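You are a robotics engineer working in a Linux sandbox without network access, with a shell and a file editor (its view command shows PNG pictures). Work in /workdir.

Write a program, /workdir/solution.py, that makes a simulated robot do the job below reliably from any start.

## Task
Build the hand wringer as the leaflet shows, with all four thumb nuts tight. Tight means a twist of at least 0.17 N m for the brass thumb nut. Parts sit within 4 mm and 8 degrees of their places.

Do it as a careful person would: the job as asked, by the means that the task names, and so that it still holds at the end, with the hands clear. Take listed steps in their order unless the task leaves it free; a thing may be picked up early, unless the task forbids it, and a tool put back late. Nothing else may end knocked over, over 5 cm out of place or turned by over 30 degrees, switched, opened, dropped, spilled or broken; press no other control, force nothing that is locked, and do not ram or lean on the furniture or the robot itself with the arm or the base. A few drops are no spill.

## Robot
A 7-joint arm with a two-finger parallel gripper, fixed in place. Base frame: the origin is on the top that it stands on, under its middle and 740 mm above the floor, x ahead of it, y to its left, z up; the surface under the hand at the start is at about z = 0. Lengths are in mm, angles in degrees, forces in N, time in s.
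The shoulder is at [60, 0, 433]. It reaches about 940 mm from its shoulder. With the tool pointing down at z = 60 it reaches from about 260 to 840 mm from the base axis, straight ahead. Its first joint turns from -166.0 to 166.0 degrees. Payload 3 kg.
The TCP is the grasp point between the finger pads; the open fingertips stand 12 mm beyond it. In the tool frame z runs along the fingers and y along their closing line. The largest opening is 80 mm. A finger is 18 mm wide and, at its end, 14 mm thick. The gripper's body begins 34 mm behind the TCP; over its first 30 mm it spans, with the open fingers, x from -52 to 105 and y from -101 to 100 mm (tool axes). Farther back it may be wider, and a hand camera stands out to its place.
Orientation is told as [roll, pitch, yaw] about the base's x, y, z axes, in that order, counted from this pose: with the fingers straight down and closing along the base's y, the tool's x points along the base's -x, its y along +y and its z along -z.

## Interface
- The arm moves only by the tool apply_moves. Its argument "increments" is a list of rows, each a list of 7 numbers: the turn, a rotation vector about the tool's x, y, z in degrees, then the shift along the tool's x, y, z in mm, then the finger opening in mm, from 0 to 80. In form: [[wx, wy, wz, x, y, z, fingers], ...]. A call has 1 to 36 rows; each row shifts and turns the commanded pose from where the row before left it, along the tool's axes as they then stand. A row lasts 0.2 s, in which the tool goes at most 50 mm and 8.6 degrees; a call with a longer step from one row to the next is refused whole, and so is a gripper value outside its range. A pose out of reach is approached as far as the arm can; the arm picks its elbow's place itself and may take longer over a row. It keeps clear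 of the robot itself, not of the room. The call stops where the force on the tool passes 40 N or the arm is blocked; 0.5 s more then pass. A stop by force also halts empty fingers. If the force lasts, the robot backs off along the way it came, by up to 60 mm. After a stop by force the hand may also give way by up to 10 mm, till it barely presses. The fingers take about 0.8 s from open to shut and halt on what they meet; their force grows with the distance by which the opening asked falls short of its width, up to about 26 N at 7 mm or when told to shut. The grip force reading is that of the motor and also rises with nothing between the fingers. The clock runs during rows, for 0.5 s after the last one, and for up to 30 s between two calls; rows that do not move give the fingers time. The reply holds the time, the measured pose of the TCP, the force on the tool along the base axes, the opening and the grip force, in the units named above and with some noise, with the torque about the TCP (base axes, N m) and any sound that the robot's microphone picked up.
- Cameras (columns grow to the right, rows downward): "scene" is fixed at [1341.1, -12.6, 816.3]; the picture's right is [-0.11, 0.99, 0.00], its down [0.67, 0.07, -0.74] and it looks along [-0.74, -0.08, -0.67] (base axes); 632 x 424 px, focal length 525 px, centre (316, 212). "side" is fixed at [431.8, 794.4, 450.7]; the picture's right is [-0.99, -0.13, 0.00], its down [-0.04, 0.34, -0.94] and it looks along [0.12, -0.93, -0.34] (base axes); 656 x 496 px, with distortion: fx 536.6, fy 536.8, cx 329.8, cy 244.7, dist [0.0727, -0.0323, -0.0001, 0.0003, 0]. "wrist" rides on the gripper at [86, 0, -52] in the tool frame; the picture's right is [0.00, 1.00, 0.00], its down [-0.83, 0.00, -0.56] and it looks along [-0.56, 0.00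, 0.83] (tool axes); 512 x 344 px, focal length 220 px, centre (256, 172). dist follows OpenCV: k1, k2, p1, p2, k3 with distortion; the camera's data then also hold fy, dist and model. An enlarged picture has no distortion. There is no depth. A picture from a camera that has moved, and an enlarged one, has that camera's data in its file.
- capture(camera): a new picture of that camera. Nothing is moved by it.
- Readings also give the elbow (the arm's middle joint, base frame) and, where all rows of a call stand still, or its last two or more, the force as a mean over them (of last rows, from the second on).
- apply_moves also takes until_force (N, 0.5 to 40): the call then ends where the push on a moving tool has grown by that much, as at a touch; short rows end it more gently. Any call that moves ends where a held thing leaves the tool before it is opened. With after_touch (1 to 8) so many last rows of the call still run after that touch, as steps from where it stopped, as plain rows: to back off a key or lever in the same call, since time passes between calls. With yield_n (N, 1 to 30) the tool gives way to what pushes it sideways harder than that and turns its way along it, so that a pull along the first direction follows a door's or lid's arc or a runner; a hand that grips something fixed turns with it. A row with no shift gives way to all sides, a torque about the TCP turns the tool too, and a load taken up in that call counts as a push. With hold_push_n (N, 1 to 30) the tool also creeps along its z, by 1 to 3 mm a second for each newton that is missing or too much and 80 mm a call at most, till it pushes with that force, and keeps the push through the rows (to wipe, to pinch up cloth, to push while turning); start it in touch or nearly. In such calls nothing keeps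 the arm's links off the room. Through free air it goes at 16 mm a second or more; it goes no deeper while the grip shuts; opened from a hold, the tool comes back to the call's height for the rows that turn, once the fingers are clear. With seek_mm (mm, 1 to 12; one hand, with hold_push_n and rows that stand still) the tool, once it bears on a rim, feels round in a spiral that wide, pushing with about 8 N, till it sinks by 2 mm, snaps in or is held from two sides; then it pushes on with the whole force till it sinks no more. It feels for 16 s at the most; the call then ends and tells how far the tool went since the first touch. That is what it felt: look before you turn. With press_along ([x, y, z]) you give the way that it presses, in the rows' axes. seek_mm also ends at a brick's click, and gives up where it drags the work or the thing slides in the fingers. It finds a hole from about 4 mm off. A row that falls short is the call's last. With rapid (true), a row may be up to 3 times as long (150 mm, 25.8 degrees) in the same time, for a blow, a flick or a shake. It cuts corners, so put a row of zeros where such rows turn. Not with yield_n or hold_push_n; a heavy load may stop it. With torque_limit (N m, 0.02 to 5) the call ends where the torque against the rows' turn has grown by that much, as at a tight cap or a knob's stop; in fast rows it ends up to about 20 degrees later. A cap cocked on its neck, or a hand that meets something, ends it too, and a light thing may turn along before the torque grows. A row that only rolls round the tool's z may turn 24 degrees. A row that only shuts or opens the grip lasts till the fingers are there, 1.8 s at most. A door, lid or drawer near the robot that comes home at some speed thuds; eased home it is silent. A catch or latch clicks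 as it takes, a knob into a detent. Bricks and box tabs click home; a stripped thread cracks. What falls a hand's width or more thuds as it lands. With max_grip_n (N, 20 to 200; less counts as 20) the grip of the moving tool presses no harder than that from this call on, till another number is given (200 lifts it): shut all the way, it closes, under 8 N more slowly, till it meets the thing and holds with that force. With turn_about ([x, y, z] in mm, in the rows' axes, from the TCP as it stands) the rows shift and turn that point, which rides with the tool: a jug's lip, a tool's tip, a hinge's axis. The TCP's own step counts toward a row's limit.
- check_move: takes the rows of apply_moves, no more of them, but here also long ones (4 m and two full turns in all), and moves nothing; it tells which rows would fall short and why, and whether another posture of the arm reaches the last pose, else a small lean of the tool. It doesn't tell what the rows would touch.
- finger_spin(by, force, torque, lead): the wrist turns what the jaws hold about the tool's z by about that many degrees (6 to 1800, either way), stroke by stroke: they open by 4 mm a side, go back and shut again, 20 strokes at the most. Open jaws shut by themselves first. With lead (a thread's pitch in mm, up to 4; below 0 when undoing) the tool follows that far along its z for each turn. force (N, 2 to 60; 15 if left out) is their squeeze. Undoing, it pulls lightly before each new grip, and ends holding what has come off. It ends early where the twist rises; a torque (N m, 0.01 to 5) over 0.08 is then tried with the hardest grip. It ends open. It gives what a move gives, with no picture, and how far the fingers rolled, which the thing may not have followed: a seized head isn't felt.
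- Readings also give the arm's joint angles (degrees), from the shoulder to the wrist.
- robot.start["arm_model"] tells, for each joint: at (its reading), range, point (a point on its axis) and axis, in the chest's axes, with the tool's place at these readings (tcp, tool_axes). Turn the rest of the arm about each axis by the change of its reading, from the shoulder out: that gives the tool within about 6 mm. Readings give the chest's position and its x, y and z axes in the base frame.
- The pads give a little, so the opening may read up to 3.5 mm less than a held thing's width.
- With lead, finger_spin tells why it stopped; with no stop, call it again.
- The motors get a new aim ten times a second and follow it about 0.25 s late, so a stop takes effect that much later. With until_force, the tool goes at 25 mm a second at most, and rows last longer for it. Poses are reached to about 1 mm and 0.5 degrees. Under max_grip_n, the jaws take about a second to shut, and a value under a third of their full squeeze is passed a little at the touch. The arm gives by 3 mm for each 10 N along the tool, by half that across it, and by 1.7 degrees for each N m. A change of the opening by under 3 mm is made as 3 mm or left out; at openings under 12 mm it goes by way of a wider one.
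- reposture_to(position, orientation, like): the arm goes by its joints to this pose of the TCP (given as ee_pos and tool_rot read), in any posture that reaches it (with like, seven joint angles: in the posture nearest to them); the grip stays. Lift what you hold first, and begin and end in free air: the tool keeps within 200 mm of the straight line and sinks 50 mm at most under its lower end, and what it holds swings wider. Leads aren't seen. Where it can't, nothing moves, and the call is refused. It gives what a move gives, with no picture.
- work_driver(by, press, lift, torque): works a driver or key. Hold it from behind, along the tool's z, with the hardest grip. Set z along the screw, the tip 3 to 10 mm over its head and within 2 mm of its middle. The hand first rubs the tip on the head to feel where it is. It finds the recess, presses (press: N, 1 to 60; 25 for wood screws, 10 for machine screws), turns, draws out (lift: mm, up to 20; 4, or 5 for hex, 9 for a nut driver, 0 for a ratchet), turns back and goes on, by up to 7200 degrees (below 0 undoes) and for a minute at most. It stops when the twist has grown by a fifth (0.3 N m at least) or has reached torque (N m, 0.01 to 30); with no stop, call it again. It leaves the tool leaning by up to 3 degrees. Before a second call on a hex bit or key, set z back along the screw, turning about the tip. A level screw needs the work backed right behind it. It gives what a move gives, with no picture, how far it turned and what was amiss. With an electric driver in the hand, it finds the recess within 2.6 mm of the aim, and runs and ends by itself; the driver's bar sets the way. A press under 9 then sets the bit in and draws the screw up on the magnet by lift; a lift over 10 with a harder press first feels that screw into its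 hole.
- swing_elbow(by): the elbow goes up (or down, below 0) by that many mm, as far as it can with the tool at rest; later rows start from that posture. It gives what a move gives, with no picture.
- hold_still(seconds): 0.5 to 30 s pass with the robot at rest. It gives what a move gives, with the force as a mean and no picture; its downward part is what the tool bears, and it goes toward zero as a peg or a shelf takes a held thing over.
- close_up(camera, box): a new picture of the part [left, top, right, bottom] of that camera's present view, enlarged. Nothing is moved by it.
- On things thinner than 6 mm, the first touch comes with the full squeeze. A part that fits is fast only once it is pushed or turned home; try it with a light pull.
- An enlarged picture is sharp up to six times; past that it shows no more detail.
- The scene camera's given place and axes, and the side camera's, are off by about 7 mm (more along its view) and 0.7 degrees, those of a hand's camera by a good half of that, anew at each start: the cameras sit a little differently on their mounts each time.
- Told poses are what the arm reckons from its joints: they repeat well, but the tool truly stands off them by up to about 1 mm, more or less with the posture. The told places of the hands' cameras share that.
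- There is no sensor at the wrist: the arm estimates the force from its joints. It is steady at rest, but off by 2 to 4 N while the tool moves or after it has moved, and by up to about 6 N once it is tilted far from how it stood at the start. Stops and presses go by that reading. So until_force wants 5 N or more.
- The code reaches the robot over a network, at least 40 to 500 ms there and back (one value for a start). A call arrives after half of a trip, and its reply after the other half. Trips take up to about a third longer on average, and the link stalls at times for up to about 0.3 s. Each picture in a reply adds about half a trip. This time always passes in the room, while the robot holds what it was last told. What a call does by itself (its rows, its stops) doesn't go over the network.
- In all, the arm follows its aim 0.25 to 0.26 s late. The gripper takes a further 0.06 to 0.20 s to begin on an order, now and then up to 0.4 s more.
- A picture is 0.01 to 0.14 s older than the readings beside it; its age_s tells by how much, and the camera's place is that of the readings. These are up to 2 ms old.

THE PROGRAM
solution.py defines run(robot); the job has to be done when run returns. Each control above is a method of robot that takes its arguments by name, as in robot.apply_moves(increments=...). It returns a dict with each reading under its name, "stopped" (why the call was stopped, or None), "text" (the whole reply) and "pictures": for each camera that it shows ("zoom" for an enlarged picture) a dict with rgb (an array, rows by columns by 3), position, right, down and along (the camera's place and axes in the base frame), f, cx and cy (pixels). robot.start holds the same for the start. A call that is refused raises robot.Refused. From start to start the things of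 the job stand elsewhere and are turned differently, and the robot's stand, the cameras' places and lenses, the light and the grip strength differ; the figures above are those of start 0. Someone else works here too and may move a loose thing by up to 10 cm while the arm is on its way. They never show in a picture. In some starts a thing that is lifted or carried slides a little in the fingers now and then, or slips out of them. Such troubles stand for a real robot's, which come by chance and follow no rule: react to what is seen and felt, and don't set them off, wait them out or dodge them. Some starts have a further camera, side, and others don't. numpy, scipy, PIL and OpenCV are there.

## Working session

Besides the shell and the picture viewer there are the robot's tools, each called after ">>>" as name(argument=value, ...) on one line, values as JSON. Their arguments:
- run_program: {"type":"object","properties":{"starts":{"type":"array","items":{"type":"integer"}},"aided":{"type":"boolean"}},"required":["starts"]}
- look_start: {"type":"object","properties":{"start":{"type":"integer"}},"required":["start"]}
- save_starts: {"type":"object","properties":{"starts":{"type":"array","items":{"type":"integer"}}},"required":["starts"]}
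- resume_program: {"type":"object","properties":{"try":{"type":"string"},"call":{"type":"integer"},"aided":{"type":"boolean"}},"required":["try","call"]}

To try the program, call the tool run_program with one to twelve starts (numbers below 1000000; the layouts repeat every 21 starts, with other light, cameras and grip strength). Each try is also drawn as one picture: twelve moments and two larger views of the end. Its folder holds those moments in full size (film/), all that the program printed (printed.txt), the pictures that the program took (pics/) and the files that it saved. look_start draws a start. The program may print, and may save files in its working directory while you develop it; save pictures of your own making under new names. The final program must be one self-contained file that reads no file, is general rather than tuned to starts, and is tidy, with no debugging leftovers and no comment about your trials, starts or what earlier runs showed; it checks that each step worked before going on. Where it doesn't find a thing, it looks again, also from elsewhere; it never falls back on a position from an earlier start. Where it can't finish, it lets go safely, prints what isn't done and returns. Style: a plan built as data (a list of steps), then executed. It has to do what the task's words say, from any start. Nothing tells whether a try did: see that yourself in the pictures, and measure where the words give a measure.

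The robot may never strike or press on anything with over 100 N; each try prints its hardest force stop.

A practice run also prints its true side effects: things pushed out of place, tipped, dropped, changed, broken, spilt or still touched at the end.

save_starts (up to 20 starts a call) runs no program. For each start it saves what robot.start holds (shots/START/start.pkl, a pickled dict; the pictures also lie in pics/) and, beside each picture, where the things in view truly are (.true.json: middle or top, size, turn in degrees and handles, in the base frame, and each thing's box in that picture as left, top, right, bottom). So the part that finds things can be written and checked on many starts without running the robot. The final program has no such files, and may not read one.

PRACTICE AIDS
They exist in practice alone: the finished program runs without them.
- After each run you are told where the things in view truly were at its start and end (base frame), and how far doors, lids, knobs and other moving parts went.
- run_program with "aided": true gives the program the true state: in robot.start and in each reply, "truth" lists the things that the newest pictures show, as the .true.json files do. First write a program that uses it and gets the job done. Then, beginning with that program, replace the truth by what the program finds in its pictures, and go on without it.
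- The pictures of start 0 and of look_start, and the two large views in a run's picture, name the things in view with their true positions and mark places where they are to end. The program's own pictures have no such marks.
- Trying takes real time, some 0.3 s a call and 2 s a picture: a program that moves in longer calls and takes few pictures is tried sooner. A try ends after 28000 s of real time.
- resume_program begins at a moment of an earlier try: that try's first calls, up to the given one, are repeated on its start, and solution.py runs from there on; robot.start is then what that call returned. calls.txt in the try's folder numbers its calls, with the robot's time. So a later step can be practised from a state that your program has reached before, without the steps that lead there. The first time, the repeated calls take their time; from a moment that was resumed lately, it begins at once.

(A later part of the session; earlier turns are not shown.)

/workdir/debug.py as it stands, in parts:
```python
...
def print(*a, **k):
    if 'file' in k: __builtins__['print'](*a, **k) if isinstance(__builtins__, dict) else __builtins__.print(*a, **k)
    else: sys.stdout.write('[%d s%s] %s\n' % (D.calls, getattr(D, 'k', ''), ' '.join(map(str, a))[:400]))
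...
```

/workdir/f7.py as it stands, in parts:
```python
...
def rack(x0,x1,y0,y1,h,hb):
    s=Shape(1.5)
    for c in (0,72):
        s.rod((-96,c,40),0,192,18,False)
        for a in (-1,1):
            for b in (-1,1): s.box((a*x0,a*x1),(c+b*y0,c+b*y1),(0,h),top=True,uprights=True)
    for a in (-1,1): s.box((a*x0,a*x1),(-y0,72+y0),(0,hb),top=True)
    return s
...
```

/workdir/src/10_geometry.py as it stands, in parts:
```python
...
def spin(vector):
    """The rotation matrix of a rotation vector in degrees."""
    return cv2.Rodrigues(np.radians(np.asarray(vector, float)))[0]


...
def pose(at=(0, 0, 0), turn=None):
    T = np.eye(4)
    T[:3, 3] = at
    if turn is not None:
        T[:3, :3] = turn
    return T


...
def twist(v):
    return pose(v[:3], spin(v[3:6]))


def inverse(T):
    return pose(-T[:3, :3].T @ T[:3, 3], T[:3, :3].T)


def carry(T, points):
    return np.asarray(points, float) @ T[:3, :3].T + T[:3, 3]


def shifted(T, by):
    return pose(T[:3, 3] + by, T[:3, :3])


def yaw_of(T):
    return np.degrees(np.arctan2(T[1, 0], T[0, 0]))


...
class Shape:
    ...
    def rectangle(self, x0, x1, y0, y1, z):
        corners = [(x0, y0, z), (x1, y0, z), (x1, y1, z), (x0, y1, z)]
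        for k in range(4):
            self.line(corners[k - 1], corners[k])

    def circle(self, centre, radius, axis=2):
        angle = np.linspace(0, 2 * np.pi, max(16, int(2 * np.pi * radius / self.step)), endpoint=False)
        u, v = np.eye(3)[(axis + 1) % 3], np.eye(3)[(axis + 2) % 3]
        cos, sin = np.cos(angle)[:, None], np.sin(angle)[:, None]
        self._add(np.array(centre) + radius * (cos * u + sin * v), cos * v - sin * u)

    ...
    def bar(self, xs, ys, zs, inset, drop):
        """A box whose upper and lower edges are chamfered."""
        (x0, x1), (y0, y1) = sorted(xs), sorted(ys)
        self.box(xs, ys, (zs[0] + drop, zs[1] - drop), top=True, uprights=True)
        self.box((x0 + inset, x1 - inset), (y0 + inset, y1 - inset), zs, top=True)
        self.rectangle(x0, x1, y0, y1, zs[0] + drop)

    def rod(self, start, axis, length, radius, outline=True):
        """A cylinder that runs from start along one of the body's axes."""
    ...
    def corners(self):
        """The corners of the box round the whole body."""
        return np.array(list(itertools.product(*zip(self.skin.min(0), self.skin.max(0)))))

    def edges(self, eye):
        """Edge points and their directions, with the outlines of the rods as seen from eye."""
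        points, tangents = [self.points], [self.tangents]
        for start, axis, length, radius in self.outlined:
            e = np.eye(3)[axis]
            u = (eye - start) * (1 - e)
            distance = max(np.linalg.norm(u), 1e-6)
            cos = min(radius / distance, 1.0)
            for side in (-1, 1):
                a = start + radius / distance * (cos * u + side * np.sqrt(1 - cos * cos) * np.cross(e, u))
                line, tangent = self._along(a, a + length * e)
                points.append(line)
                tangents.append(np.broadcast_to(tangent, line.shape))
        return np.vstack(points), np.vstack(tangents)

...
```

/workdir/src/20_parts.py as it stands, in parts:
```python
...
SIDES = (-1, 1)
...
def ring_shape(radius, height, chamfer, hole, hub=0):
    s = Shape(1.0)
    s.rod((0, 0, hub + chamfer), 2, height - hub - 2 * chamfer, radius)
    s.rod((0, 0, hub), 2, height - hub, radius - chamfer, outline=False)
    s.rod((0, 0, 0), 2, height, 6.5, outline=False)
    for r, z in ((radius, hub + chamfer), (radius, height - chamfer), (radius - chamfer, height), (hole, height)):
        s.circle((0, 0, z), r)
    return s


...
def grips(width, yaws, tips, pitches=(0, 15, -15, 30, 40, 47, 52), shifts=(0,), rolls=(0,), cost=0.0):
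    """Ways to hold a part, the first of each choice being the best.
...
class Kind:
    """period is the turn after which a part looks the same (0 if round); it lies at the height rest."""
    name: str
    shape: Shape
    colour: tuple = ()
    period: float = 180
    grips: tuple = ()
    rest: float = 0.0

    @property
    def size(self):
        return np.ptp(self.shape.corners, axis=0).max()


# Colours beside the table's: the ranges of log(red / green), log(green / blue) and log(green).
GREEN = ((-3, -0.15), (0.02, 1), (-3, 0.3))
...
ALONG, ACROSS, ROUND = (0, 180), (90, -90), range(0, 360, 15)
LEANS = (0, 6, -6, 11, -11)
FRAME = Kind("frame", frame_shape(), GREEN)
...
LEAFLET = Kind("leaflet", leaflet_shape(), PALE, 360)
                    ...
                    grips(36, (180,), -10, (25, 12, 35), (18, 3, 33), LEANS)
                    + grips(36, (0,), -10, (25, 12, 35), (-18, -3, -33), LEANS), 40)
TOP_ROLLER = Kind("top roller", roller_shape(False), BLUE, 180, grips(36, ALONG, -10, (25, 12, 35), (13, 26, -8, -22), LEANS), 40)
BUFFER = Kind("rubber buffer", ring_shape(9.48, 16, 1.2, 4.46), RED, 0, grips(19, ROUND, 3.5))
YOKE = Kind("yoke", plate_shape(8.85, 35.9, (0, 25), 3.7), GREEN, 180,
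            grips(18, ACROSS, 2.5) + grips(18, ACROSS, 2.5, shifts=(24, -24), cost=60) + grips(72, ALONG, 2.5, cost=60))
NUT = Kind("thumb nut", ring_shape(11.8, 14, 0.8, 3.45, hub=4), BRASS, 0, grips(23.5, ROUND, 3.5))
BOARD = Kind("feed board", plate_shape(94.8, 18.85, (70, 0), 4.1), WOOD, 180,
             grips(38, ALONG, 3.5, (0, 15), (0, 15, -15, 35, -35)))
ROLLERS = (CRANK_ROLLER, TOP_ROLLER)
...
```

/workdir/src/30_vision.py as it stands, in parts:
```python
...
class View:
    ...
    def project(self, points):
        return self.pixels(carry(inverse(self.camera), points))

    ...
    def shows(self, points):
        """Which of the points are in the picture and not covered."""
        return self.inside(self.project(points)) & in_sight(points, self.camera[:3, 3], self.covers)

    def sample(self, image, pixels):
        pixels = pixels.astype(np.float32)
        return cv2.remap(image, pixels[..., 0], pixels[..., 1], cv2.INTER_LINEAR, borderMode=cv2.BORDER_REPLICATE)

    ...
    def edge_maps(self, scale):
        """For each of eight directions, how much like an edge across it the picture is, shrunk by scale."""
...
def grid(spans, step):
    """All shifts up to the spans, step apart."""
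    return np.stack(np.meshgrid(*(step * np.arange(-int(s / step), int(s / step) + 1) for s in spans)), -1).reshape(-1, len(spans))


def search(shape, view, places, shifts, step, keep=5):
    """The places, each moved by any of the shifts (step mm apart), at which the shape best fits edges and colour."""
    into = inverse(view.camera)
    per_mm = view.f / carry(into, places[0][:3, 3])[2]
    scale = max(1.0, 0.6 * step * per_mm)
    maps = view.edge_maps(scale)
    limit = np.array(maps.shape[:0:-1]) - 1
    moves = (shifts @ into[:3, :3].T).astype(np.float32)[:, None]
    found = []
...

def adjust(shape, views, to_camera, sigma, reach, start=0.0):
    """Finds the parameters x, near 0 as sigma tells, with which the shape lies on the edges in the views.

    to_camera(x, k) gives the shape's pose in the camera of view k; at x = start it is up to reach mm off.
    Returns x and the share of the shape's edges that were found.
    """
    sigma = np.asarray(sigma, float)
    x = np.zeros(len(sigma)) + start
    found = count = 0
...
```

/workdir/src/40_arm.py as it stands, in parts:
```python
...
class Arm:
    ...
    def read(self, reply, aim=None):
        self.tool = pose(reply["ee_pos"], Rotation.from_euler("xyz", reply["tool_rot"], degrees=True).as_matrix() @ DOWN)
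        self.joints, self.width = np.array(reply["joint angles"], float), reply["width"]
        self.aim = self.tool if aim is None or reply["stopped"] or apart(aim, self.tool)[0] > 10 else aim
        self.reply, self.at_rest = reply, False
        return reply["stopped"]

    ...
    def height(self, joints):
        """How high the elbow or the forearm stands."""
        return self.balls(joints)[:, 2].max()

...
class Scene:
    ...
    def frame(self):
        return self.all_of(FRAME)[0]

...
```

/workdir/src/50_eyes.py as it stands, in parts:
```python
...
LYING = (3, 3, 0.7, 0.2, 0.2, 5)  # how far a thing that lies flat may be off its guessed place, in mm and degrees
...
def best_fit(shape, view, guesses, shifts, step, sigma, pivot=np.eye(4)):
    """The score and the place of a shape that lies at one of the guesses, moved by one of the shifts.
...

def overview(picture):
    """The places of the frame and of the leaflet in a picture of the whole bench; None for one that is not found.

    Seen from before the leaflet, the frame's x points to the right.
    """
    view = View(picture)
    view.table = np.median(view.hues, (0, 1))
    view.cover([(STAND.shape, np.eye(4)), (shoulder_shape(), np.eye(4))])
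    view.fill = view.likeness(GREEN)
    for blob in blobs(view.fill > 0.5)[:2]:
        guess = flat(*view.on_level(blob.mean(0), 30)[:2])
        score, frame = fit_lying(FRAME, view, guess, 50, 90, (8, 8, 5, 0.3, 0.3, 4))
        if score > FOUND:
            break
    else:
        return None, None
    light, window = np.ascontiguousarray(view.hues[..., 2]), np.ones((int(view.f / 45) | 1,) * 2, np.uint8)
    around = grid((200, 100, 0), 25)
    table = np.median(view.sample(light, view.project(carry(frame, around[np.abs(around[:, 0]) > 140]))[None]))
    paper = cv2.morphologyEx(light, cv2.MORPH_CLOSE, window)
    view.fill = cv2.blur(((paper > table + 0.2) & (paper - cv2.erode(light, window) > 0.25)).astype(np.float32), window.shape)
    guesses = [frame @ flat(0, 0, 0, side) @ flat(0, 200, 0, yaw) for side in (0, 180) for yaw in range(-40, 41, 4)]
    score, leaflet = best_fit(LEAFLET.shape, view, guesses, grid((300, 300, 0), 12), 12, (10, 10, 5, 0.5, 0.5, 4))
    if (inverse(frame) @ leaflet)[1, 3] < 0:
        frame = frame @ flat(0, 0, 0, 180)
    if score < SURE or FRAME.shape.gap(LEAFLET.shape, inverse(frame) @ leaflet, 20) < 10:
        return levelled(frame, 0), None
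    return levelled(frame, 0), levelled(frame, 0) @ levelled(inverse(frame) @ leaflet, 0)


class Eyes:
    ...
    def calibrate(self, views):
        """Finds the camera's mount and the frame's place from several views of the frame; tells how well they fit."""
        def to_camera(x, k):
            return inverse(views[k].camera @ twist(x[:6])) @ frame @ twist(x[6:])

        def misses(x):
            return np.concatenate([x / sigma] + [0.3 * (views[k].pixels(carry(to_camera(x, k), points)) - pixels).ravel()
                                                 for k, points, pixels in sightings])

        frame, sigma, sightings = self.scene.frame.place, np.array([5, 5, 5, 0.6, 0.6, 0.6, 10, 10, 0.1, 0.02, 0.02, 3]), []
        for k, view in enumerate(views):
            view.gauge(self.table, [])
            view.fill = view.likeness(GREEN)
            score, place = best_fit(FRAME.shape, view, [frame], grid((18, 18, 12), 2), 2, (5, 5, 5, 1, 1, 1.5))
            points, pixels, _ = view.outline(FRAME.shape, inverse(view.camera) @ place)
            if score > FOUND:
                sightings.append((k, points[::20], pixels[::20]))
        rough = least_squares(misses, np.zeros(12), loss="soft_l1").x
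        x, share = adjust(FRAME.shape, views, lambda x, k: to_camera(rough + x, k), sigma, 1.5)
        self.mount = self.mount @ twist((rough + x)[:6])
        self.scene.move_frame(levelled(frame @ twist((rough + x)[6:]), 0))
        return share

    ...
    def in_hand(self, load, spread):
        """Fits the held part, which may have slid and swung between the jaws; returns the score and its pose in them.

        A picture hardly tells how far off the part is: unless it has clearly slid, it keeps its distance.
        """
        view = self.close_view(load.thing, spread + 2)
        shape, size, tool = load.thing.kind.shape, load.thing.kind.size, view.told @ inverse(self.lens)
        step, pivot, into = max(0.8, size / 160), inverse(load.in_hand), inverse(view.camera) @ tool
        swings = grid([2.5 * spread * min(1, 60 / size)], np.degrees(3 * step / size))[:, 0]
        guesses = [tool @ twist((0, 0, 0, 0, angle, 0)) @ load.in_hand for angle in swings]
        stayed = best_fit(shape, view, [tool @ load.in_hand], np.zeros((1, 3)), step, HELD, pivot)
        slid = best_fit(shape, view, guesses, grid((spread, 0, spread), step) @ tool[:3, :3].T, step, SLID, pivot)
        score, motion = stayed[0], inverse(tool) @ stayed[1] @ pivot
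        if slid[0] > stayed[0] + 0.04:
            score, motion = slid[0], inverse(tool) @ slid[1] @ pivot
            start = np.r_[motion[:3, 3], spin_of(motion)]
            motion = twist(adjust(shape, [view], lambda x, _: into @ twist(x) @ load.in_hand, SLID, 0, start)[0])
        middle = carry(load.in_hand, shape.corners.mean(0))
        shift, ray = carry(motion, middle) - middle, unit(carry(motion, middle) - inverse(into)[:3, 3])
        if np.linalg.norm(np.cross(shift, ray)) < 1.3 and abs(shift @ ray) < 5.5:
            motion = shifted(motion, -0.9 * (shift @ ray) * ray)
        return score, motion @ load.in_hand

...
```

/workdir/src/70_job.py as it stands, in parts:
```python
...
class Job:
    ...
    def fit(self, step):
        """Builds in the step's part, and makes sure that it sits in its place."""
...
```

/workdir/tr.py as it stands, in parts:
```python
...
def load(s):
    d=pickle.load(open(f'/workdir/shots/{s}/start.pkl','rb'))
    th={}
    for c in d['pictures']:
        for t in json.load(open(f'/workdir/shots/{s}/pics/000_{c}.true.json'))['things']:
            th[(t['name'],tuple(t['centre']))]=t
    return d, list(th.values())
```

```bash
cd /workdir && cat debug.py dbg.py mk.sh mkp.sh t2.py t8.py e8.py; ls runs | tail -20
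```

```text
# ================================================================ DEBUG (not in the final program)
import pickle, time, traceback, os, sys
np.set_printoptions(precision=2, suppress=True, linewidth=170)
KINDS = {k.name: k for k in (FRAME, RACK, LEAFLET, STAND, TRAY, LOWER_BLOCK, UPPER_BLOCK, CRANK_ROLLER, TOP_ROLLER, BUFFER, YOKE, NUT, BOARD)}
class D:
    calls = 0; truths = []; n = 0; log = []; job = None; pic = None; quiet = 0; f = None
def say(*a):
    if D.f is None: D.f = open('trace.txt', 'w')
    print(f'[{D.calls}]', *a, file=D.f, flush=True)
class Tap:
    def __init__(s, robot): s.r = robot; s.start = robot.start; s.Refused = robot.Refused
    def __getattr__(s, name):
        fn = getattr(s.r, name)
        def call(**k):
            D.calls += 1
            r = fn(**k)
            if r.get('truth') and name in ('capture', 'close_up'): D.truths.append((D.calls, r['truth']))
            if name in ('capture', 'close_up'): D.pic = 0 if D.pic is None else D.pic + 1
            elif name != 'hold_still':
                say('  ', name, len(k.get('increments', ())), k.get('until_force', ''), 't%.0f' % r['t'], np.array(r['ee_pos']), np.array(r['tool_rot']), 'F', np.array(r['wrist_force']), 'w', r['width'], 'g', r['gripper_force'], (r['stopped'] or '').split('; the commanded')[0], r['text'][r['text'].find('fingers rolled'):].replace('\n', ' ')[:40] if name == 'finger_spin' else '', ' '.join(l for l in r['text'].split('\n') if 'sound' in l.lower() or 'short' in l.lower()))
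            return r
        return call
def dump(job):
    e, a = job.eyes, job.arm
    return dict(arm={k: v for k, v in vars(a).items() if k not in ('robot', 'reply')}, things=[(t.kind.name, t.place, t.seat) for t in job.scene.things],
                eyes=dict(lens=e.lens, mount=e.mount, table=e.table), wide=dict(f=e.wide.f, centre=e.wide.centre, size=e.wide.size),
                job={k: v for k, v in vars(job).items() if k not in ('robot', 'arm', 'scene', 'eyes', 'planner', 'load', 'built')}, calls=D.calls,
                built={PLAN.index(s): job.scene.things.index(t) for s, t in job.built.items()})
def restore(robot, st):
    job = Job.__new__(Job); job.robot = robot; job.load = job.trouble = None; vars(job).update(st['job'])
    a = job.arm = Arm.__new__(Arm); vars(a).update(st['arm']); a.robot = robot
    if robot is not None and 'ee_pos' in robot.start: a.read(robot.start, a.aim)
    job.scene = Scene(a, [Thing(KINDS[n], p, s) for n, p, s in st['things']])
    e = job.eyes = Eyes.__new__(Eyes); vars(e).update(st['eyes']); e.robot, e.arm, e.scene = robot, a, job.scene
    e.wide = View.__new__(View); vars(e.wide).update(st['wide'])
    job.built = {PLAN[k]: job.scene.things[i] for k, i in st.get('built', {}).items()}
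    job.planner = Planner(a, job.scene); D.calls = st['calls']
    return job
_best_fit = best_fit
def best_fit(shape, view, guesses, *a, **k):
    t0 = time.time(); score, place = _best_fit(shape, view, guesses, *a, **k)
    name = next(n for n, kk in KINDS.items() if kk.shape is shape)
    g = guesses[len(guesses) // 2]; d = inverse(g) @ place
    say('fit', D.n, name, 'pic', D.pic, 'score %.2f' % score, 'at', place[:3, 3], 'yaw %.1f' % yaw_of(place), 'd', d[:3, 3], spin_of(d), '%.1fs' % (time.time() - t0))
    im = (255 * (np.ascontiguousarray(view.rgb[:, :, ::-1]) / 255.) ** 0.75).astype(np.uint8)
    for u in view.outline(shape, inverse(view.camera) @ place)[1]: cv2.circle(im, tuple(int(v) for v in np.round(u * 16)), 10, (255, 0, 255), -1, cv2.LINE_AA, 4)
    cv2.putText(im, '%d %s %.2f' % (D.n, name, score), (4, 14), 0, 0.5, (0, 255, 255), 1)
    os.makedirs('fits', exist_ok=True); cv2.imwrite('fits/%03d.jpg' % D.n, im)
    D.log.append(dict(args=(guesses, a, k), n=D.n, name=name, pic=D.pic, score=score, place=place, guess=g, told=view.told, camera=view.camera,
                      covers=[(next((n for n, kk in KINDS.items() if kk.shape is s), 'hand'), p) for s, p in view.covers], width=D.job.arm.width if D.job else 0,
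                      table=D.job.eyes.table if D.job else None)); D.n += 1
    return score, place
_cal = Eyes.calibrate
def cal(self, views):
    r = _cal(self, views); say('calibrate', len(views), 'share %.2f' % r, 'mount', self.mount[:3, 3], spin_of(self.mount), 'frame', self.scene.frame.place[:3, 3], yaw_of(self.scene.frame.place)); return r
Eyes.calibrate = cal
_init = Setback.__init__
def sb(self, *a): _init(self, *a); say('SETBACK', *a)
Setback.__init__ = sb
_inspect = Job.inspect
def inspect(self, step, *a):
    r = _inspect(self, step, *a); say('inspect', step, r and np.array(r)); return r
Job.inspect = inspect
def print(*a, **k):
    if 'file' in k: __builtins__['print'](*a, **k) if isinstance(__builtins__, dict) else __builtins__.print(*a, **k)
    else: sys.stdout.write('[%d s%s] %s\n' % (D.calls, getattr(D, 'k', ''), ' '.join(map(str, a))[:400]))
_run = run
def run(robot):
    tap = Tap(robot); t0 = time.time()
    try:
        if RESUME:
            job = D.job = restore(tap, pickle.load(open(f'/workdir/runs/{RESUME[0]}/state{RESUME[1]}.pkl', 'rb')))
        else:
            job = D.job = Job(tap)
            if not job.persist(job.orient): return
        for k in range(RESUME[1] if RESUME else 0, UPTO + 1):
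            if k == len(PLAN): job.persist(job.finish); print('DONE'); break
            pickle.dump(dump(job), open(f'state{k}.pkl', 'wb')); step = PLAN[k]; D.k = k
            if k == UPTO: break
            say('STEP', k, step, 'real %.0f' % (time.time() - t0))
            if not (job.persist(job.fit, step) and (not step.thread or job.persist(job.tighten, step))): print('GAVE UP'); job.persist(job.finish); break
    except Exception:
        say(traceback.format_exc()); print(traceback.format_exc()[-300:])
    finally:
        pickle.dump(D.log, open('log.pkl', 'wb')); pickle.dump(D.truths, open('truths.pkl', 'wb')); print('calls', D.calls, 'real %.0f' % (time.time() - t0))
exec(open('/workdir/dev.py').read())
UPTO,RESUME=99,None
import os
os.makedirs('/workdir/v',exist_ok=True); os.chdir('/workdir/v')
exec(open('/workdir/debug.py').read())
def say(*a): print(*a)
def state(run,k):
    D.job=restore(None,pickle.load(open(f'/workdir/runs/{run}/state{k}.pkl','rb'))); return D.job
def log(run): return pickle.load(open(f'/workdir/runs/{run}/log.pkl','rb'))
def logged(run,e):
    v=View(pic(run,e['pic']+offset(run))); v.told=e['told']; v.camera=e['camera']
    v.covers=[(hand_shape(round(e['width']),False) if n=='hand' else KINDS[n].shape,p) for n,p in e['covers']]; return v

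import functools
@functools.cache
def offset(run):
    e=next(e for e in log(run) if e['pic'] is not None)
    return next(o for o in range(4) if np.allclose(pic(run,e['pic']+o)['position'],e['told'][:3,3],atol=0.02))
#!/bin/bash
# mk.sh UPTO [try k]
cd /workdir
if [ -n "$2" ]; then R="('$2', $3)"; python3 -c "import pickle;print('resume at call',pickle.load(open('runs/$2/state$3.pkl','rb'))['calls'])"; else R=None; fi
(cat src/*.py; echo; echo "UPTO, RESUME = $1, $R"; cat debug.py) > solution.py
python3 -m py_compile solution.py
#!/bin/bash
cd /workdir; (cat src/*.py; echo; echo "UPTO, RESUME = 99, None"; cat debug.py probe.py) > solution.py; python3 -m py_compile solution.py
from dev import *
from tr import load
leaf=pickle.load(open('leaf.pkl','rb'))
KN={'wringer frame':FRAME,'drip tray':TRAY,'crank roller':CRANK_ROLLER,'top roller':TOP_ROLLER,'lower block':LOWER_BLOCK,'upper block':UPPER_BLOCK,'rubber buffer':BUFFER,'cheek yoke':YOKE,'feed board':BOARD,'brass thumb nut':NUT}
def world(s):
    d,th=load(s)
    class R: start=d
    arm=Arm(R); sc=Scene(arm,[Thing(STAND,np.eye(4))]); sc.things.append(Thing(LEAFLET,leaf[s if s!=12 else 33]))
    for t in th:
        k=KN.get(t['name'])
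        if not k: continue
        T=flat(*t['centre'][:2],k.rest,t.get('yaw',0) if k.period else 0)
        if k is CRANK_ROLLER: T=T@flat(-28.5,0)
        if not any(o.kind is k and apart(o.place,T)[0]<5 for o in sc.things): sc.things.append(Thing(k,T))
    a,b=sc.all_of(TOP_ROLLER)[0].place,sc.all_of(CRANK_ROLLER)[0].place
    d=a[:2,3]-b[:2,3]
    sc.things.append(Thing(RACK,flat(*(a[:2,3]+b[:2,3])/2,0,yaw_of(a)+(180 if a[:2,1]@d<0 else 0))))
    return arm,sc,Planner(arm,sc)
def goto(arm,sc,q,op,load=None):
    r=sc.route(q,op,load); arm.joints=q; arm.tool=arm.forward(q)[0]; return '/%s'%('%d%d'%(len(r[0]),len(r[1])-1) if r else 'NOROUTE')
def lifted(arm,tk):
    arm.tool=shifted(tk.thing.place@tk.grip.tool,LIFT*Z); arm.joints=arm.solve(arm.tool,tk.joints)
def simulate(arm,sc,pl,out):
    drawn=0
    bench=ConvexHull(np.vstack([[(0,0)]]+[carry(t.place,t.kind.shape.corners)[:,:2] for t in sc.things if t.kind is not STAND])).equations
    def aside(t):
        tk=pl.any_take(t); pc=tk and pl.spot(tk,bench)
        if pc is None: out.append('<NOSPOT %s>'%t.kind.name); return False
        o='<%s %s>%s'%(t.kind.name,carry(inverse(sc.frame.place),t.place[:3,3])[:2].round(),carry(inverse(sc.frame.place),pc[:3,3])[:2].round()); o+=goto(arm,sc,tk.joints,tk.opening); lifted(arm,tk)
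        t.place=pc; t2=pl.take(t,tk.grip); out.append(o+goto(arm,sc,t2.joints,tk.grip.width,Load(t,inverse(tk.grip.tool)))); return True
    for st in PLAN:
        th=sc.loose(st.kind)
        if not th: out.append('-'); continue
        tk=None
        for _ in range(5):
            if st.kind is CRANK_ROLLER and (t:=pl.hemmed_in()):
                if aside(t): continue
            if st.kind in ROLLERS:
                h=pl.haul(st,drawn)
                if h and h[1]:
                    out.append('[haul %d c%d]'%(h[1],h[0].grip.cost)+goto(arm,sc,h[0].joints,h[0].opening)); drawn+=h[1]; R=sc.riders(); d=h[1]*R[0].place[:3,1]
                    for t in R: t.place=shifted(t.place,d)
                    continue
            tk=pl.ways(st)
            if tk: break
            t=pl.in_the_way(st,drawn)
            if not t or not aside(t): break
        if tk is None: out.append(st.kind.name.upper()+'!'+str(th[0].place[:2,3].round())); thing=th[0]
        else:
            thing=tk.thing; o=st.kind.name[:2]+'%d'%tk.cost+goto(arm,sc,tk.joints,tk.opening); lifted(arm,tk)
            ih=inverse(tk.grip.upright if st.kind is TOP_ROLLER else tk.grip.tool); put=min(pl.puts(st,tk.grip,[thing]),key=lambda p:p.cost,default=None)
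            out.append(o+(goto(arm,sc,put.joints,tk.grip.width,Load(thing,ih)) if put else '/NOPUT'))
        thing.seat=flat(*st.seat); thing.place=sc.frame.place@thing.seat
if __name__=='__main__':
  for s in eval(sys.argv[1]):
    t0=time.time(); out=[]; simulate(*world(s),out)
    print(s,' '.join(out),'%.0fs'%(time.time()-t0),flush=True)
import t2
from t2 import *
g0=t2.goto
def goto(arm,sc,q,op,load=None):
    q0=arm.joints.copy(); T0=arm.tool
    r=g0(arm,sc,q,op,load)
    if 'NO' in r:
        room=lambda j:sc.clearance(j,op,load); I=inverse(sc.frame.place)
        for j in (q0,q):
            T=arm.forward(j)[0]
            print('  ',j.round(),T[:3,3].round(),'fr',carry(I,T[:3,3]).round(),'z',(I@T)[:3,2].round(2),'room %.1f'%room(j),'elb %.1f'%sc.elbow_room(j),[bool(sc.climb(j,h,room)) for h in (215,290,370)],load and load.thing.kind.name)
    return r
t2.goto=goto
for s in eval(sys.argv[1]):
    out=[]; simulate(*world(s),out); print(s,' '.join(out),flush=True)
exec(open('/workdir/dbg.py').read())
run=sys.argv[1]; L=log(run)
for e in L:
    if len(sys.argv)>2 and e['n'] not in eval(sys.argv[2]): continue
    v=logged(run,e); k=KINDS[e['name']]
    v.gauge(e['table'],[(k.shape,e['guess'])]+v.covers[1:]); v.fill=v.likeness(k.colour)
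    g,a,kw=e['args']; s,p=_best_fit(k.shape,v,g,*a,**kw)
    print(e['n'],e['name'],'%.2f -> %.2f'%(e['score'],s),np.round(apart(p,e['place']),2))
032_start2
032_start3
032_start4
032_start5
032_start6
033_start0
034_start0
035_start6
036_start10
036_start11
036_start12
036_start14
036_start15
036_start16
036_start17
036_start18
036_start20
036_start7
036_start8
036_start9
```

```bash
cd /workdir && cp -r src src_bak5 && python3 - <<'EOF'
import re
def sub(path, old, new, count=1):
    s=open(path).read(); assert old in s, (path, old[:60]); s=s.replace(old,new) if count==0 else s.replace(old,new,count); open(path,'w').write(s)
# multi-view search
s=open('src/30_vision.py').read()
a=s.index('def search('); b=s.index('def adjust(')
s=s[:a]+'''def rater(shape, view, near, shifts, step):
    """A function that tells how well the shape fits a view's edges and colour at a place, moved by each of the shifts."""
    into = inverse(view.camera)
    blur = 0.6 * step * view.f / carry(into, near)[2]
    scale = max(1.0, blur)
    maps = view.edge_maps(scale)
    limit = np.array(maps.shape[:0:-1]) - 1
    moves = (shifts @ into[:3, :3].T).astype(np.float32)[:, None]

    def rate(place):
        outline = view.outline(shape, into @ place, margin=-len(view.rgb) / 2)
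        count = len(outline[0])
        if count < 8:
            return np.zeros(len(shifts))
        points, pixels, normals = (part[np.linspace(0, count - 1, min(count, 140)).astype(int)] for part in outline)
        outward = view.outward(shape, into @ place, points, pixels, normals)
        bins = np.round(np.arctan2(normals[:, 1], normals[:, 0]) * 8 / np.pi).astype(int) % 8
        pixels, core = (view.pixels(carry(into @ place, p).astype(np.float32) + moves) for p in (points, shape.core[:60]))
        cells = np.clip((pixels + 0.5) / scale + 1, 0, limit).astype(int)
        off = outward[:, None] * normals * (1 + blur)
        rim = (view.sample(view.fill, pixels - off) - view.sample(view.fill, pixels + off)).sum(1) / (np.abs(outward).sum() + 5)
        return maps[bins, cells[..., 1], cells[..., 0]].mean(1) + (view.sample(view.fill, core).mean(1) + rim) / 2

    return rate


def search(shape, views, places, shifts, step, keep=5):
    """The places, each moved by any of the shifts (step mm apart), at which the shape best fits the views."""
    raters, found, best = [rater(shape, view, places[0][:3, 3], shifts, step) for view in views], [], []
    for place in places:
        scores = sum(rate(place) for rate in raters)
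        found += [(scores[k], shifted(place, shifts[k])) for k in np.argsort(scores)[-12:]]
    for _, place in sorted(found, key=lambda pair: -pair[0]):
        if len(best) < keep and all(np.abs(carry(place - other, shape.corners)).max() > 1.6 * step for other in best):
            best.append(place)
    return best


'''+s[b:]
open('src/30_vision.py','w').write(s)
EOF
python3 - <<'EOF'
import pickle,sys
sys.path.insert(0,'/workdir')
T=pickle.load(open('/workdir/runs/036_start8/truths.pkl','rb'))
print(len(T)); 
for c,t in T[::-1]:
    n=[x for x in t if 'nut' in x['name']]
    if n: print(c,n[:3]); break
EOF
cat dev.py; cat probe.py | head -30; ls runs/036_start8 | head -30; grep -n "SETBACK" runs/036_start{8,9,15,17,20}/trace.txt | cut -c1-150 | head -50
```

```text
206
795 [{'name': 'brass thumb nut', 'centre': [653.0, -328.0, 142.0], 'size': [23.0, 23.0, 14.0], 'yaw': 105.0, 'tilt': 0, 'foot_top_z': [135.0, 149.0]}, {'name': 'brass thumb nut', 'centre': [617.0, -363.0, 142.0], 'size': [23.0, 23.0, 14.0], 'yaw': 131.0, 'tilt': 0, 'foot_top_z': [135.0, 149.0]}]
import pickle, json, glob, sys, time
for _f in ('10_geometry','20_parts','30_vision','40_arm','50_eyes','60_plan','70_job'): exec(open(f'/workdir/src/{_f}.py').read())
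from mont import mont
np.set_printoptions(precision=2,suppress=True,linewidth=170)
def draw(view, shape, T, im=None, col=(255,0,255), sc=1):
    if im is None: im=cv2.resize(np.ascontiguousarray(view.rgb[:,:,::-1]),None,fx=sc,fy=sc,interpolation=cv2.INTER_CUBIC); im=(255*(im/255.)**0.7).astype(np.uint8)
    p,px,n=view.outline(shape,T)
    for u in px: cv2.circle(im,tuple(int(v) for v in np.round(((u+.5)*sc-.5)*16)),12,col,-1,cv2.LINE_AA,4)
    return im
def dimfit(make, dims, views, to_camera, sigma, dsig=1.0, reach=10, rounds=10, x=None, fixed=()):
    """dev: like adjust, with the dims free too"""
    names=[n for n in dims if n not in fixed]; sigma=np.r_[sigma,[dsig]*len(names)]; n0=len(sigma)-len(names)
    x=np.r_[np.zeros(n0) if x is None else x, np.zeros(len(names))]
    def mk(x): return make(**{**dims,**{n:dims[n]+v for n,v in zip(names,x[n0:])}})
    for width in np.r_[np.geomspace(reach/2,0.9,rounds),0.9,0.9]:
        N,b=np.diag(1/sigma**2),-x/sigma**2; sh=mk(x); shs=[mk(x+1e-4*e) for e in np.eye(len(x))[n0:]]; st=[]
        for k,v in enumerate(views):
            T=to_camera(x[:n0],k); keep,P,px,nr=v.outline(sh,T)
            if len(P)<4: st.append((0,0)); continue
            off,w=v.ridges(px,nr,int(2.5*width)+1); fo=(w*(np.abs(off)<1.5)).max(1).mean()
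            w=w*np.exp(-.5*(off/width)**2); tot=w.sum(1); miss=(w*off).sum(1)/(tot+1e-6); tr=tot/(tot+.3)/(1+width)**2
            J=[((v.pixels(carry(to_camera(x[:n0]+e,k),P))-px)*nr).sum(1)*100 for e in .01*np.eye(n0)]
            for s2 in shs:
                P2=s2.edges(inverse(T)[:3,3])[0]
                J.append(((v.pixels(carry(T,P2[keep]))-px)*nr).sum(1)*1e4 if len(P2)==len(keep) else 0*miss)
            J=np.stack(J,1); N+=J.T@(J*tr[:,None]); b+=J.T@(miss*tr); st.append((round(fo,2),round(float(np.sqrt((miss**2*tr).sum()/tr.sum())),2)))
        x+=np.linalg.solve(N,b)
    sd=np.sqrt(np.diag(np.linalg.inv(N)))
    print(' '.join(f'{n}={dims[n]+v:.2f}({s:.2f})' for n,v,s in zip(names,x[n0:],sd[n0:]))); print([(round(float(a),2),b) for a,b in st])
    return x[:n0], mk(x)
def pic(run, n):
    f=sorted((x for x in glob.glob(f'/workdir/runs/{run}/pics/*.png') if int(x.split('/')[-1].split('_')[0])>0),key=lambda x:int(x.split('/')[-1].split('_')[0]))[n]
    d=json.load(open(f[:-4]+'.json')); d['rgb']=cv2.imread(f)[:,:,::-1].copy(); return d
def run(robot):
    tap = Tap(robot)
    a = Arm.__new__(Arm); a.robot = tap; a.opening = 34; a.read(tap.hold_still(seconds=0.5))
    def rows(r, **k): a.read(tap.apply_moves(increments=r, **k))
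    def nut():
        r = tap.capture(camera='scene'); return [t['yaw'] for t in r['truth'] if 'nut' in t['name'] and t['centre'][2] > 50]
    for grip in (0, 34):
      for rate in (3, 8):
        rows([[0,0,0,0,0,0,34]]); d=-150-a.joints[6]; n=int(abs(d)/23)+1
        rows([[0,0,d/n,0,0,0,34]]*n)
        res=[]
        for lim in (0.1,0.15,0.2,0.25,0.3,0.4):
            rows([[0,0,0,0,0,0,34]]); rows([[0,0,0,0,0,0,grip]]*3); y=a.reply['tool_rot'][2]
            rows([[0,0,rate,0,0,0,grip]]*int(40/rate), torque_limit=lim)
            res.append((lim, bool(a.reply['stopped']), round(wrap(y-a.reply['tool_rot'][2]))))
            if a.reply['stopped'] and lim==0.1: say('SHOW', a.reply['text'])
        say('SHOW', grip, rate, res, nut())
calls.txt
film
film.png
fits
log.pkl
pics
printed.txt
solution.py
state0.pkl
state1.pkl
state10.pkl
state11.pkl
state12.pkl
state13.pkl
state14.pkl
state2.pkl
state3.pkl
state4.pkl
state5.pkl
state6.pkl
state7.pkl
state8.pkl
state9.pkl
trace.txt
truths.pkl
runs/036_start8/trace.txt:65:[68] SETBACK the drip tray has slipped out of the jaws
runs/036_start8/trace.txt:165:[170] SETBACK the upper block is no longer where it lay
runs/036_start8/trace.txt:257:[265] SETBACK the top roller doesn't go into its seat
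runs/036_start8/trace.txt:327:[336] SETBACK there is no free way for the arm
runs/036_start8/trace.txt:330:[338] SETBACK there is no free way for the arm
runs/036_start8/trace.txt:336:[344] SETBACK the upper block is no longer where it lay
runs/036_start8/trace.txt:501:[511] SETBACK the thumb nut has slipped out of the jaws
runs/036_start8/trace.txt:565:[579] SETBACK the thumb nut has slipped out of the jaws
runs/036_start8/trace.txt:708:[730] SETBACK the thumb nut stands 7 mm and 1 degrees off its seat
runs/036_start8/trace.txt:720:[743] SETBACK the thumb nut stands 7 mm and 1 degrees off its seat
runs/036_start8/trace.txt:732:[756] SETBACK the thumb nut stands 7 mm and 1 degrees off its seat
runs/036_start8/trace.txt:744:[769] SETBACK the thumb nut stands 7 mm and 1 degrees off its seat
runs/036_start8/trace.txt:756:[782] SETBACK the thumb nut stands 6 mm and 1 degrees off its seat
runs/036_start8/trace.txt:768:[795] SETBACK the thumb nut stands 6 mm and 1 degrees off its seat
runs/036_start9/trace.txt:166:[167] SETBACK the jaws have not closed on the upper block
runs/036_start9/trace.txt:173:[174] SETBACK the upper block is no longer where it lay
runs/036_start9/trace.txt:289:[295] SETBACK the arm can't get at the upper block
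runs/036_start9/trace.txt:291:[296] SETBACK the arm can't get at the upper block
runs/036_start9/trace.txt:293:[297] SETBACK the arm can't get at the upper block
runs/036_start9/trace.txt:295:[298] SETBACK the arm can't get at the upper block
runs/036_start9/trace.txt:297:[299] SETBACK the arm can't get at the upper block
runs/036_start9/trace.txt:299:[300] SETBACK the arm can't get at the upper block
runs/036_start15/trace.txt:145:[147] SETBACK something is in the way of the jaws at the feed board
runs/036_start15/trace.txt:151:[153] SETBACK the feed board is no longer where it lay
runs/036_start15/trace.txt:434:[439] SETBACK the yoke has slipped out of the jaws
runs/036_start15/trace.txt:687:[708] SETBACK the feed board has slipped out of the jaws
runs/036_start15/trace.txt:720:[742] SETBACK the arm can't get at the feed board
runs/036_start15/trace.txt:722:[743] SETBACK the arm can't get at the feed board
runs/036_start15/trace.txt:724:[744] SETBACK the arm can't get at the feed board
runs/036_start15/trace.txt:726:[745] SETBACK the arm can't get at the feed board
runs/036_start15/trace.txt:728:[746] SETBACK the arm can't get at the feed board
runs/036_start15/trace.txt:730:[747] SETBACK the arm can't get at the feed board
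runs/036_start17/trace.txt:449:[460] SETBACK the thumb nut is no longer where it lay
runs/036_start17/trace.txt:617:[638] SETBACK the arm can't get at the thumb nut
runs/036_start17/trace.txt:619:[639] SETBACK the arm can't get at the thumb nut
runs/036_start17/trace.txt:621:[640] SETBACK the arm can't get at the thumb nut
runs/036_start17/trace.txt:623:[641] SETBACK the arm can't get at the thumb nut
runs/036_start17/trace.txt:625:[642] SETBACK the arm can't get at the thumb nut
runs/036_start17/trace.txt:627:[643] SETBACK the arm can't get at the thumb nut
runs/036_start20/trace.txt:162:[168] SETBACK the crank roller has slipped out of the jaws
runs/036_start20/trace.txt:182:[219] SETBACK the arm can't get at the crank roller
runs/036_start20/trace.txt:202:[270] SETBACK the arm can't get at the crank roller
runs/036_start20/trace.txt:221:[320] SETBACK the arm can't get at the crank roller
runs/036_start20/trace.txt:241:[371] SETBACK the arm can't get at the crank roller
runs/036_start20/trace.txt:261:[422] SETBACK the arm can't get at the crank roller
```

```bash
cd /workdir && cat > ed.py <<'EOF'
def sub(path, old, new):
    path='/workdir/src/'+path; s=open(path).read(); assert s.count(old)==1, (path, s.count(old), old[:70]); open(path,'w').write(s.replace(old,new))
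def span(path, first, until, new):
    path='/workdir/src/'+path; s=open(path).read(); assert s.count(first)==1,(path,s.count(first),first); a=s.index(first); b=s.index(until,a+1) if until else len(s); open(path,'w').write(s[:a]+new+s[b:])
EOF
python3 - <<'EOF'
from ed import *
# geometry
sub('10_geometry.py','''        self.rectangle(x0, x1, y0, y1, zs[0] + drop)
''','''        self.rectangle(x0, x1, y0, y1, zs[0] + drop)
        self.rectangle(x0 + inset, x1 - inset, y0 + inset, y1 - inset, zs[0])
''')
sub('10_geometry.py','''    def edges(self, eye):''','''    @property
    def middle(self):
        """The point of the body's z axis at half its height."""
        return self.corners.mean(0) * Z

    def edges(self, eye):''')
sub('10_geometry.py','''def yaw_of(T):''','''def turned(T, turn, about):
    """A pose after a turn, a rotation vector, about a point."""
    return pose(about + spin(turn) @ (T[:3, 3] - about), spin(turn) @ T[:3, :3])


def yaw_of(T):''')
# parts
sub('20_parts.py','''    for r, z in ((radius, hub + chamfer), (radius, height - chamfer), (radius - chamfer, height), (hole, height)):
        s.circle((0, 0, z), r)
''','''    for r, z in ((radius, hub + chamfer), (radius, height - chamfer), (radius - chamfer, hub), (radius - chamfer, height),
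                 (hole, 0), (hole, height), *[(6.5, 0)] * bool(hub)):
        s.circle((0, 0, z), r)
''')
sub('20_parts.py','''    """period is the turn after which a part looks the same (0 if round); it lies at the height rest."""
    name: str
    shape: Shape
    colour: tuple = ()
    period: float = 180
    grips: tuple = ()
    rest: float = 0.0
''','''    """A part looks the same after a turn by period about its z and by flip about its x (0 if round); it lies at the height rest."""
    name: str
    shape: Shape
    colour: tuple = ()
    period: float = 180
    grips: tuple = ()
    flip: float = 360
    rest: float = 0.0
''')
sub('20_parts.py','(-18, -3, -33), LEANS), 40)','(-18, -3, -33), LEANS), 0, 40)')
sub('20_parts.py','(13, 26, -8, -22), LEANS), 40)','(13, 26, -8, -22), LEANS), 0, 40)')
sub('20_parts.py','grips(19, ROUND, 3.5))','grips(19, ROUND, 3.5), 180)')
sub('20_parts.py','grips(72, ALONG, 2.5, cost=60))','grips(72, ALONG, 2.5, cost=60), 180)')
sub('20_parts.py','(0, 15, -15, 35, -35)))','(0, 15, -15, 35, -35)), 180)')
# vision
sub('30_vision.py','''    def sample(self, image, pixels):''','''    def filled(self, points):
        """How much the picture looks like what is sought at each of the points."""
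        columns, rows = np.clip(np.round(self.project(points)), 0, self.size - 1).astype(int).T
        return self.fill[rows, columns]

    def sample(self, image, pixels):''')
# eyes
span('50_eyes.py','def best_fit(','def overview(','''def best_fit(shape, views, guesses, shifts, step, sigma, pivot=np.eye(4)):
    """The score and the place of a shape that lies at one of the guesses, moved by one of the shifts.

    sigma tells how it may then still move, about pivot in its own frame. Further views may be a little off the first.
    """
    def to_camera(x, k):
        return shifted(intos[k] @ guess @ pivot @ twist(x) @ back, np.r_[x[4 + 2 * k:6 + 2 * k], 0] if k else 0)

    intos, back, best = [inverse(view.camera) for view in views], inverse(pivot), (0.0, guesses[0])
    for guess in search(shape, views, guesses, shifts, step):
        x, share = adjust(shape, views, to_camera, np.r_[sigma, [0.5, 0.5] * (len(views) - 1)], 2.5 * step)
        place = guess @ pivot @ twist(x) @ back
        core = carry(place, shape.core)
        colours = np.concatenate([view.filled(core[view.shows(core)]) for view in views])
        colour = colours.mean() if len(colours) else 0.5
        best = max(best, (share * min(1.0, 0.4 + colour), place), key=lambda fit: fit[0])
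    return best


def fit_lying(kind, view, place, spread, turn, sigma=LYING):
    """Fits a thing that has kept its tilt, up to spread mm and turn degrees off the place."""
    step, upright = max(1.0, kind.size / 70, spread / 20), abs(place[2, 2]) > 0.99
    turns = grid([min(turn, kind.period / 2) if upright else turn], np.degrees(3 * step / kind.size))[:, 0]
    guesses = [turned(place, angle * Z, carry(place, kind.shape.middle)) for angle in turns]
    return best_fit(kind.shape, [view], guesses, grid((spread, spread, 0), step), step, sigma, pose(turn=place[:3, :3].T))


def fit_tumbled(kind, views, point):
    """Fits a thing that lies in any attitude near the point, from the room that its colour takes up in the views."""
    step = max(1.5, kind.size / 60)
    points = point + grid((0.6 * kind.size + 15, 0.6 * kind.size + 15, 36), step)
    points = points[(points[:, 2] > 0) & (sum(view.filled(points) > 0.5 for view in views) > 1)]
    weights = np.prod([np.where(view.shows(points), view.filled(points) + 0.05, 0.2) for view in views], 0)
    if weights.sum() < 3:
        return 0.0, pose(point)
    for _ in range(5):
        near = weights * np.exp(-(np.linalg.norm(points - point, axis=1) / (0.7 * kind.size)) ** 4)
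        point = np.average(points, 0, near)
    if kind.size > 100:
        x, y, z = axis = np.linalg.eigh(np.cov(points.T, aweights=near))[1][:, -1]
        ends = [(np.degrees(np.arctan2(a * y, a * x)), -np.degrees(np.arcsin(a * z))) for a in SIDES]
        headings = [end + aside for end in ends[:1 + (kind.period == 360)] for aside in grid((3, 3), 3)]
        shifts = grid((8 * step, 2 * step, 2 * step), step) @ np.array([axis, np.cross(Z, axis), Z])
    else:
        headings = itertools.product(np.arange(0, 360, 15), (0, 30, 60, 90) if kind.period else (0,))
        shifts = grid((3 * step,) * 3, step)
    pivot = pose(kind.shape.middle)
    guesses = [pose(point, spin(yaw * Z) @ spin(tilt * Y) @ spin(roll * X)) @ inverse(pivot)
               for yaw, tilt in headings for roll in grid([kind.flip / 2], 30)[:1 if tilt == 90 else 12, 0]]
    sigma = (4, 4, 4, 10 if kind.flip else 0.01, 10, 10 if kind.period else 0.01)
    return best_fit(kind.shape, views, guesses, shifts, step, sigma, pivot)


def settled(kind, place):
    """The place of a thing, set right where it all but lies on a face on the table or in the rack."""
    shape, face = kind.shape, np.abs(place[2, :3]).argmax()
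    up = place[:3, face] * np.sign(place[2, face])
    level = turned(place, np.degrees(np.cross(up, Z)), carry(place, shape.middle))
    for drop in (carry(level, shape.hull)[:, 2].min(), *[level[2, 3] - kind.rest] * bool(kind.rest)):
        if np.abs(carry(shifted(level, -drop * Z) - place, shape.hull)).max() < 2.5:
            return shifted(level, -drop * Z)
    return place


''')
s=open('src/50_eyes.py').read()
import re
s=s.replace('best_fit(LEAFLET.shape, view,','best_fit(LEAFLET.shape, [view],').replace('best_fit(FRAME.shape, view,','best_fit(FRAME.shape, [view],').replace('best_fit(shape, view, [','best_fit(shape, [view], [').replace('best_fit(shape, view, guesses','best_fit(shape, [view], guesses')
open('src/50_eyes.py','w').write(s)
EOF
grep -n "best_fit(" src/*.py | cut -c1-140
```

```text
src/50_eyes.py:19:def best_fit(shape, views, guesses, shifts, step, sigma, pivot=np.eye(4)):
src/50_eyes.py:43:    return best_fit(kind.shape, [view], guesses, grid((spread, spread, 0), step), step, sigma, pose(turn=place[:3, :3].T))
src/50_eyes.py:69:    return best_fit(kind.shape, views, guesses, shifts, step, sigma, pivot)
src/50_eyes.py:105:    score, leaflet = best_fit(LEAFLET.shape, [view], guesses, grid((300, 300, 0), 12), 12, (10, 10, 5, 0.5, 0.5, 4))
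src/50_eyes.py:189:            score, place = best_fit(FRAME.shape, [view], [frame], grid((18, 18, 12), 2), 2, (5, 5, 5, 1, 1, 1.5))
src/50_eyes.py:256:        stayed = best_fit(shape, [view], [tool @ load.in_hand], np.zeros((1, 3)), step, HELD, pivot)
src/50_eyes.py:257:        slid = best_fit(shape, [view], guesses, grid((spread, 0, spread), step) @ tool[:3, :3].T, step, SLID, pivot)
src/50_eyes.py:273:        return best_fit(FRAME.shape, [view], [levelled(frame.place, 0)], grid((spread, spread, 0), 1), 1, (2, 2, 1, 0.1, 
src/50_eyes.py:281:        score, place = best_fit(shape, [view], [shifted(thing.place, rise / 2 * Z)], grid((2, 2, 3 + rise / 2), 1), 1, SE
```

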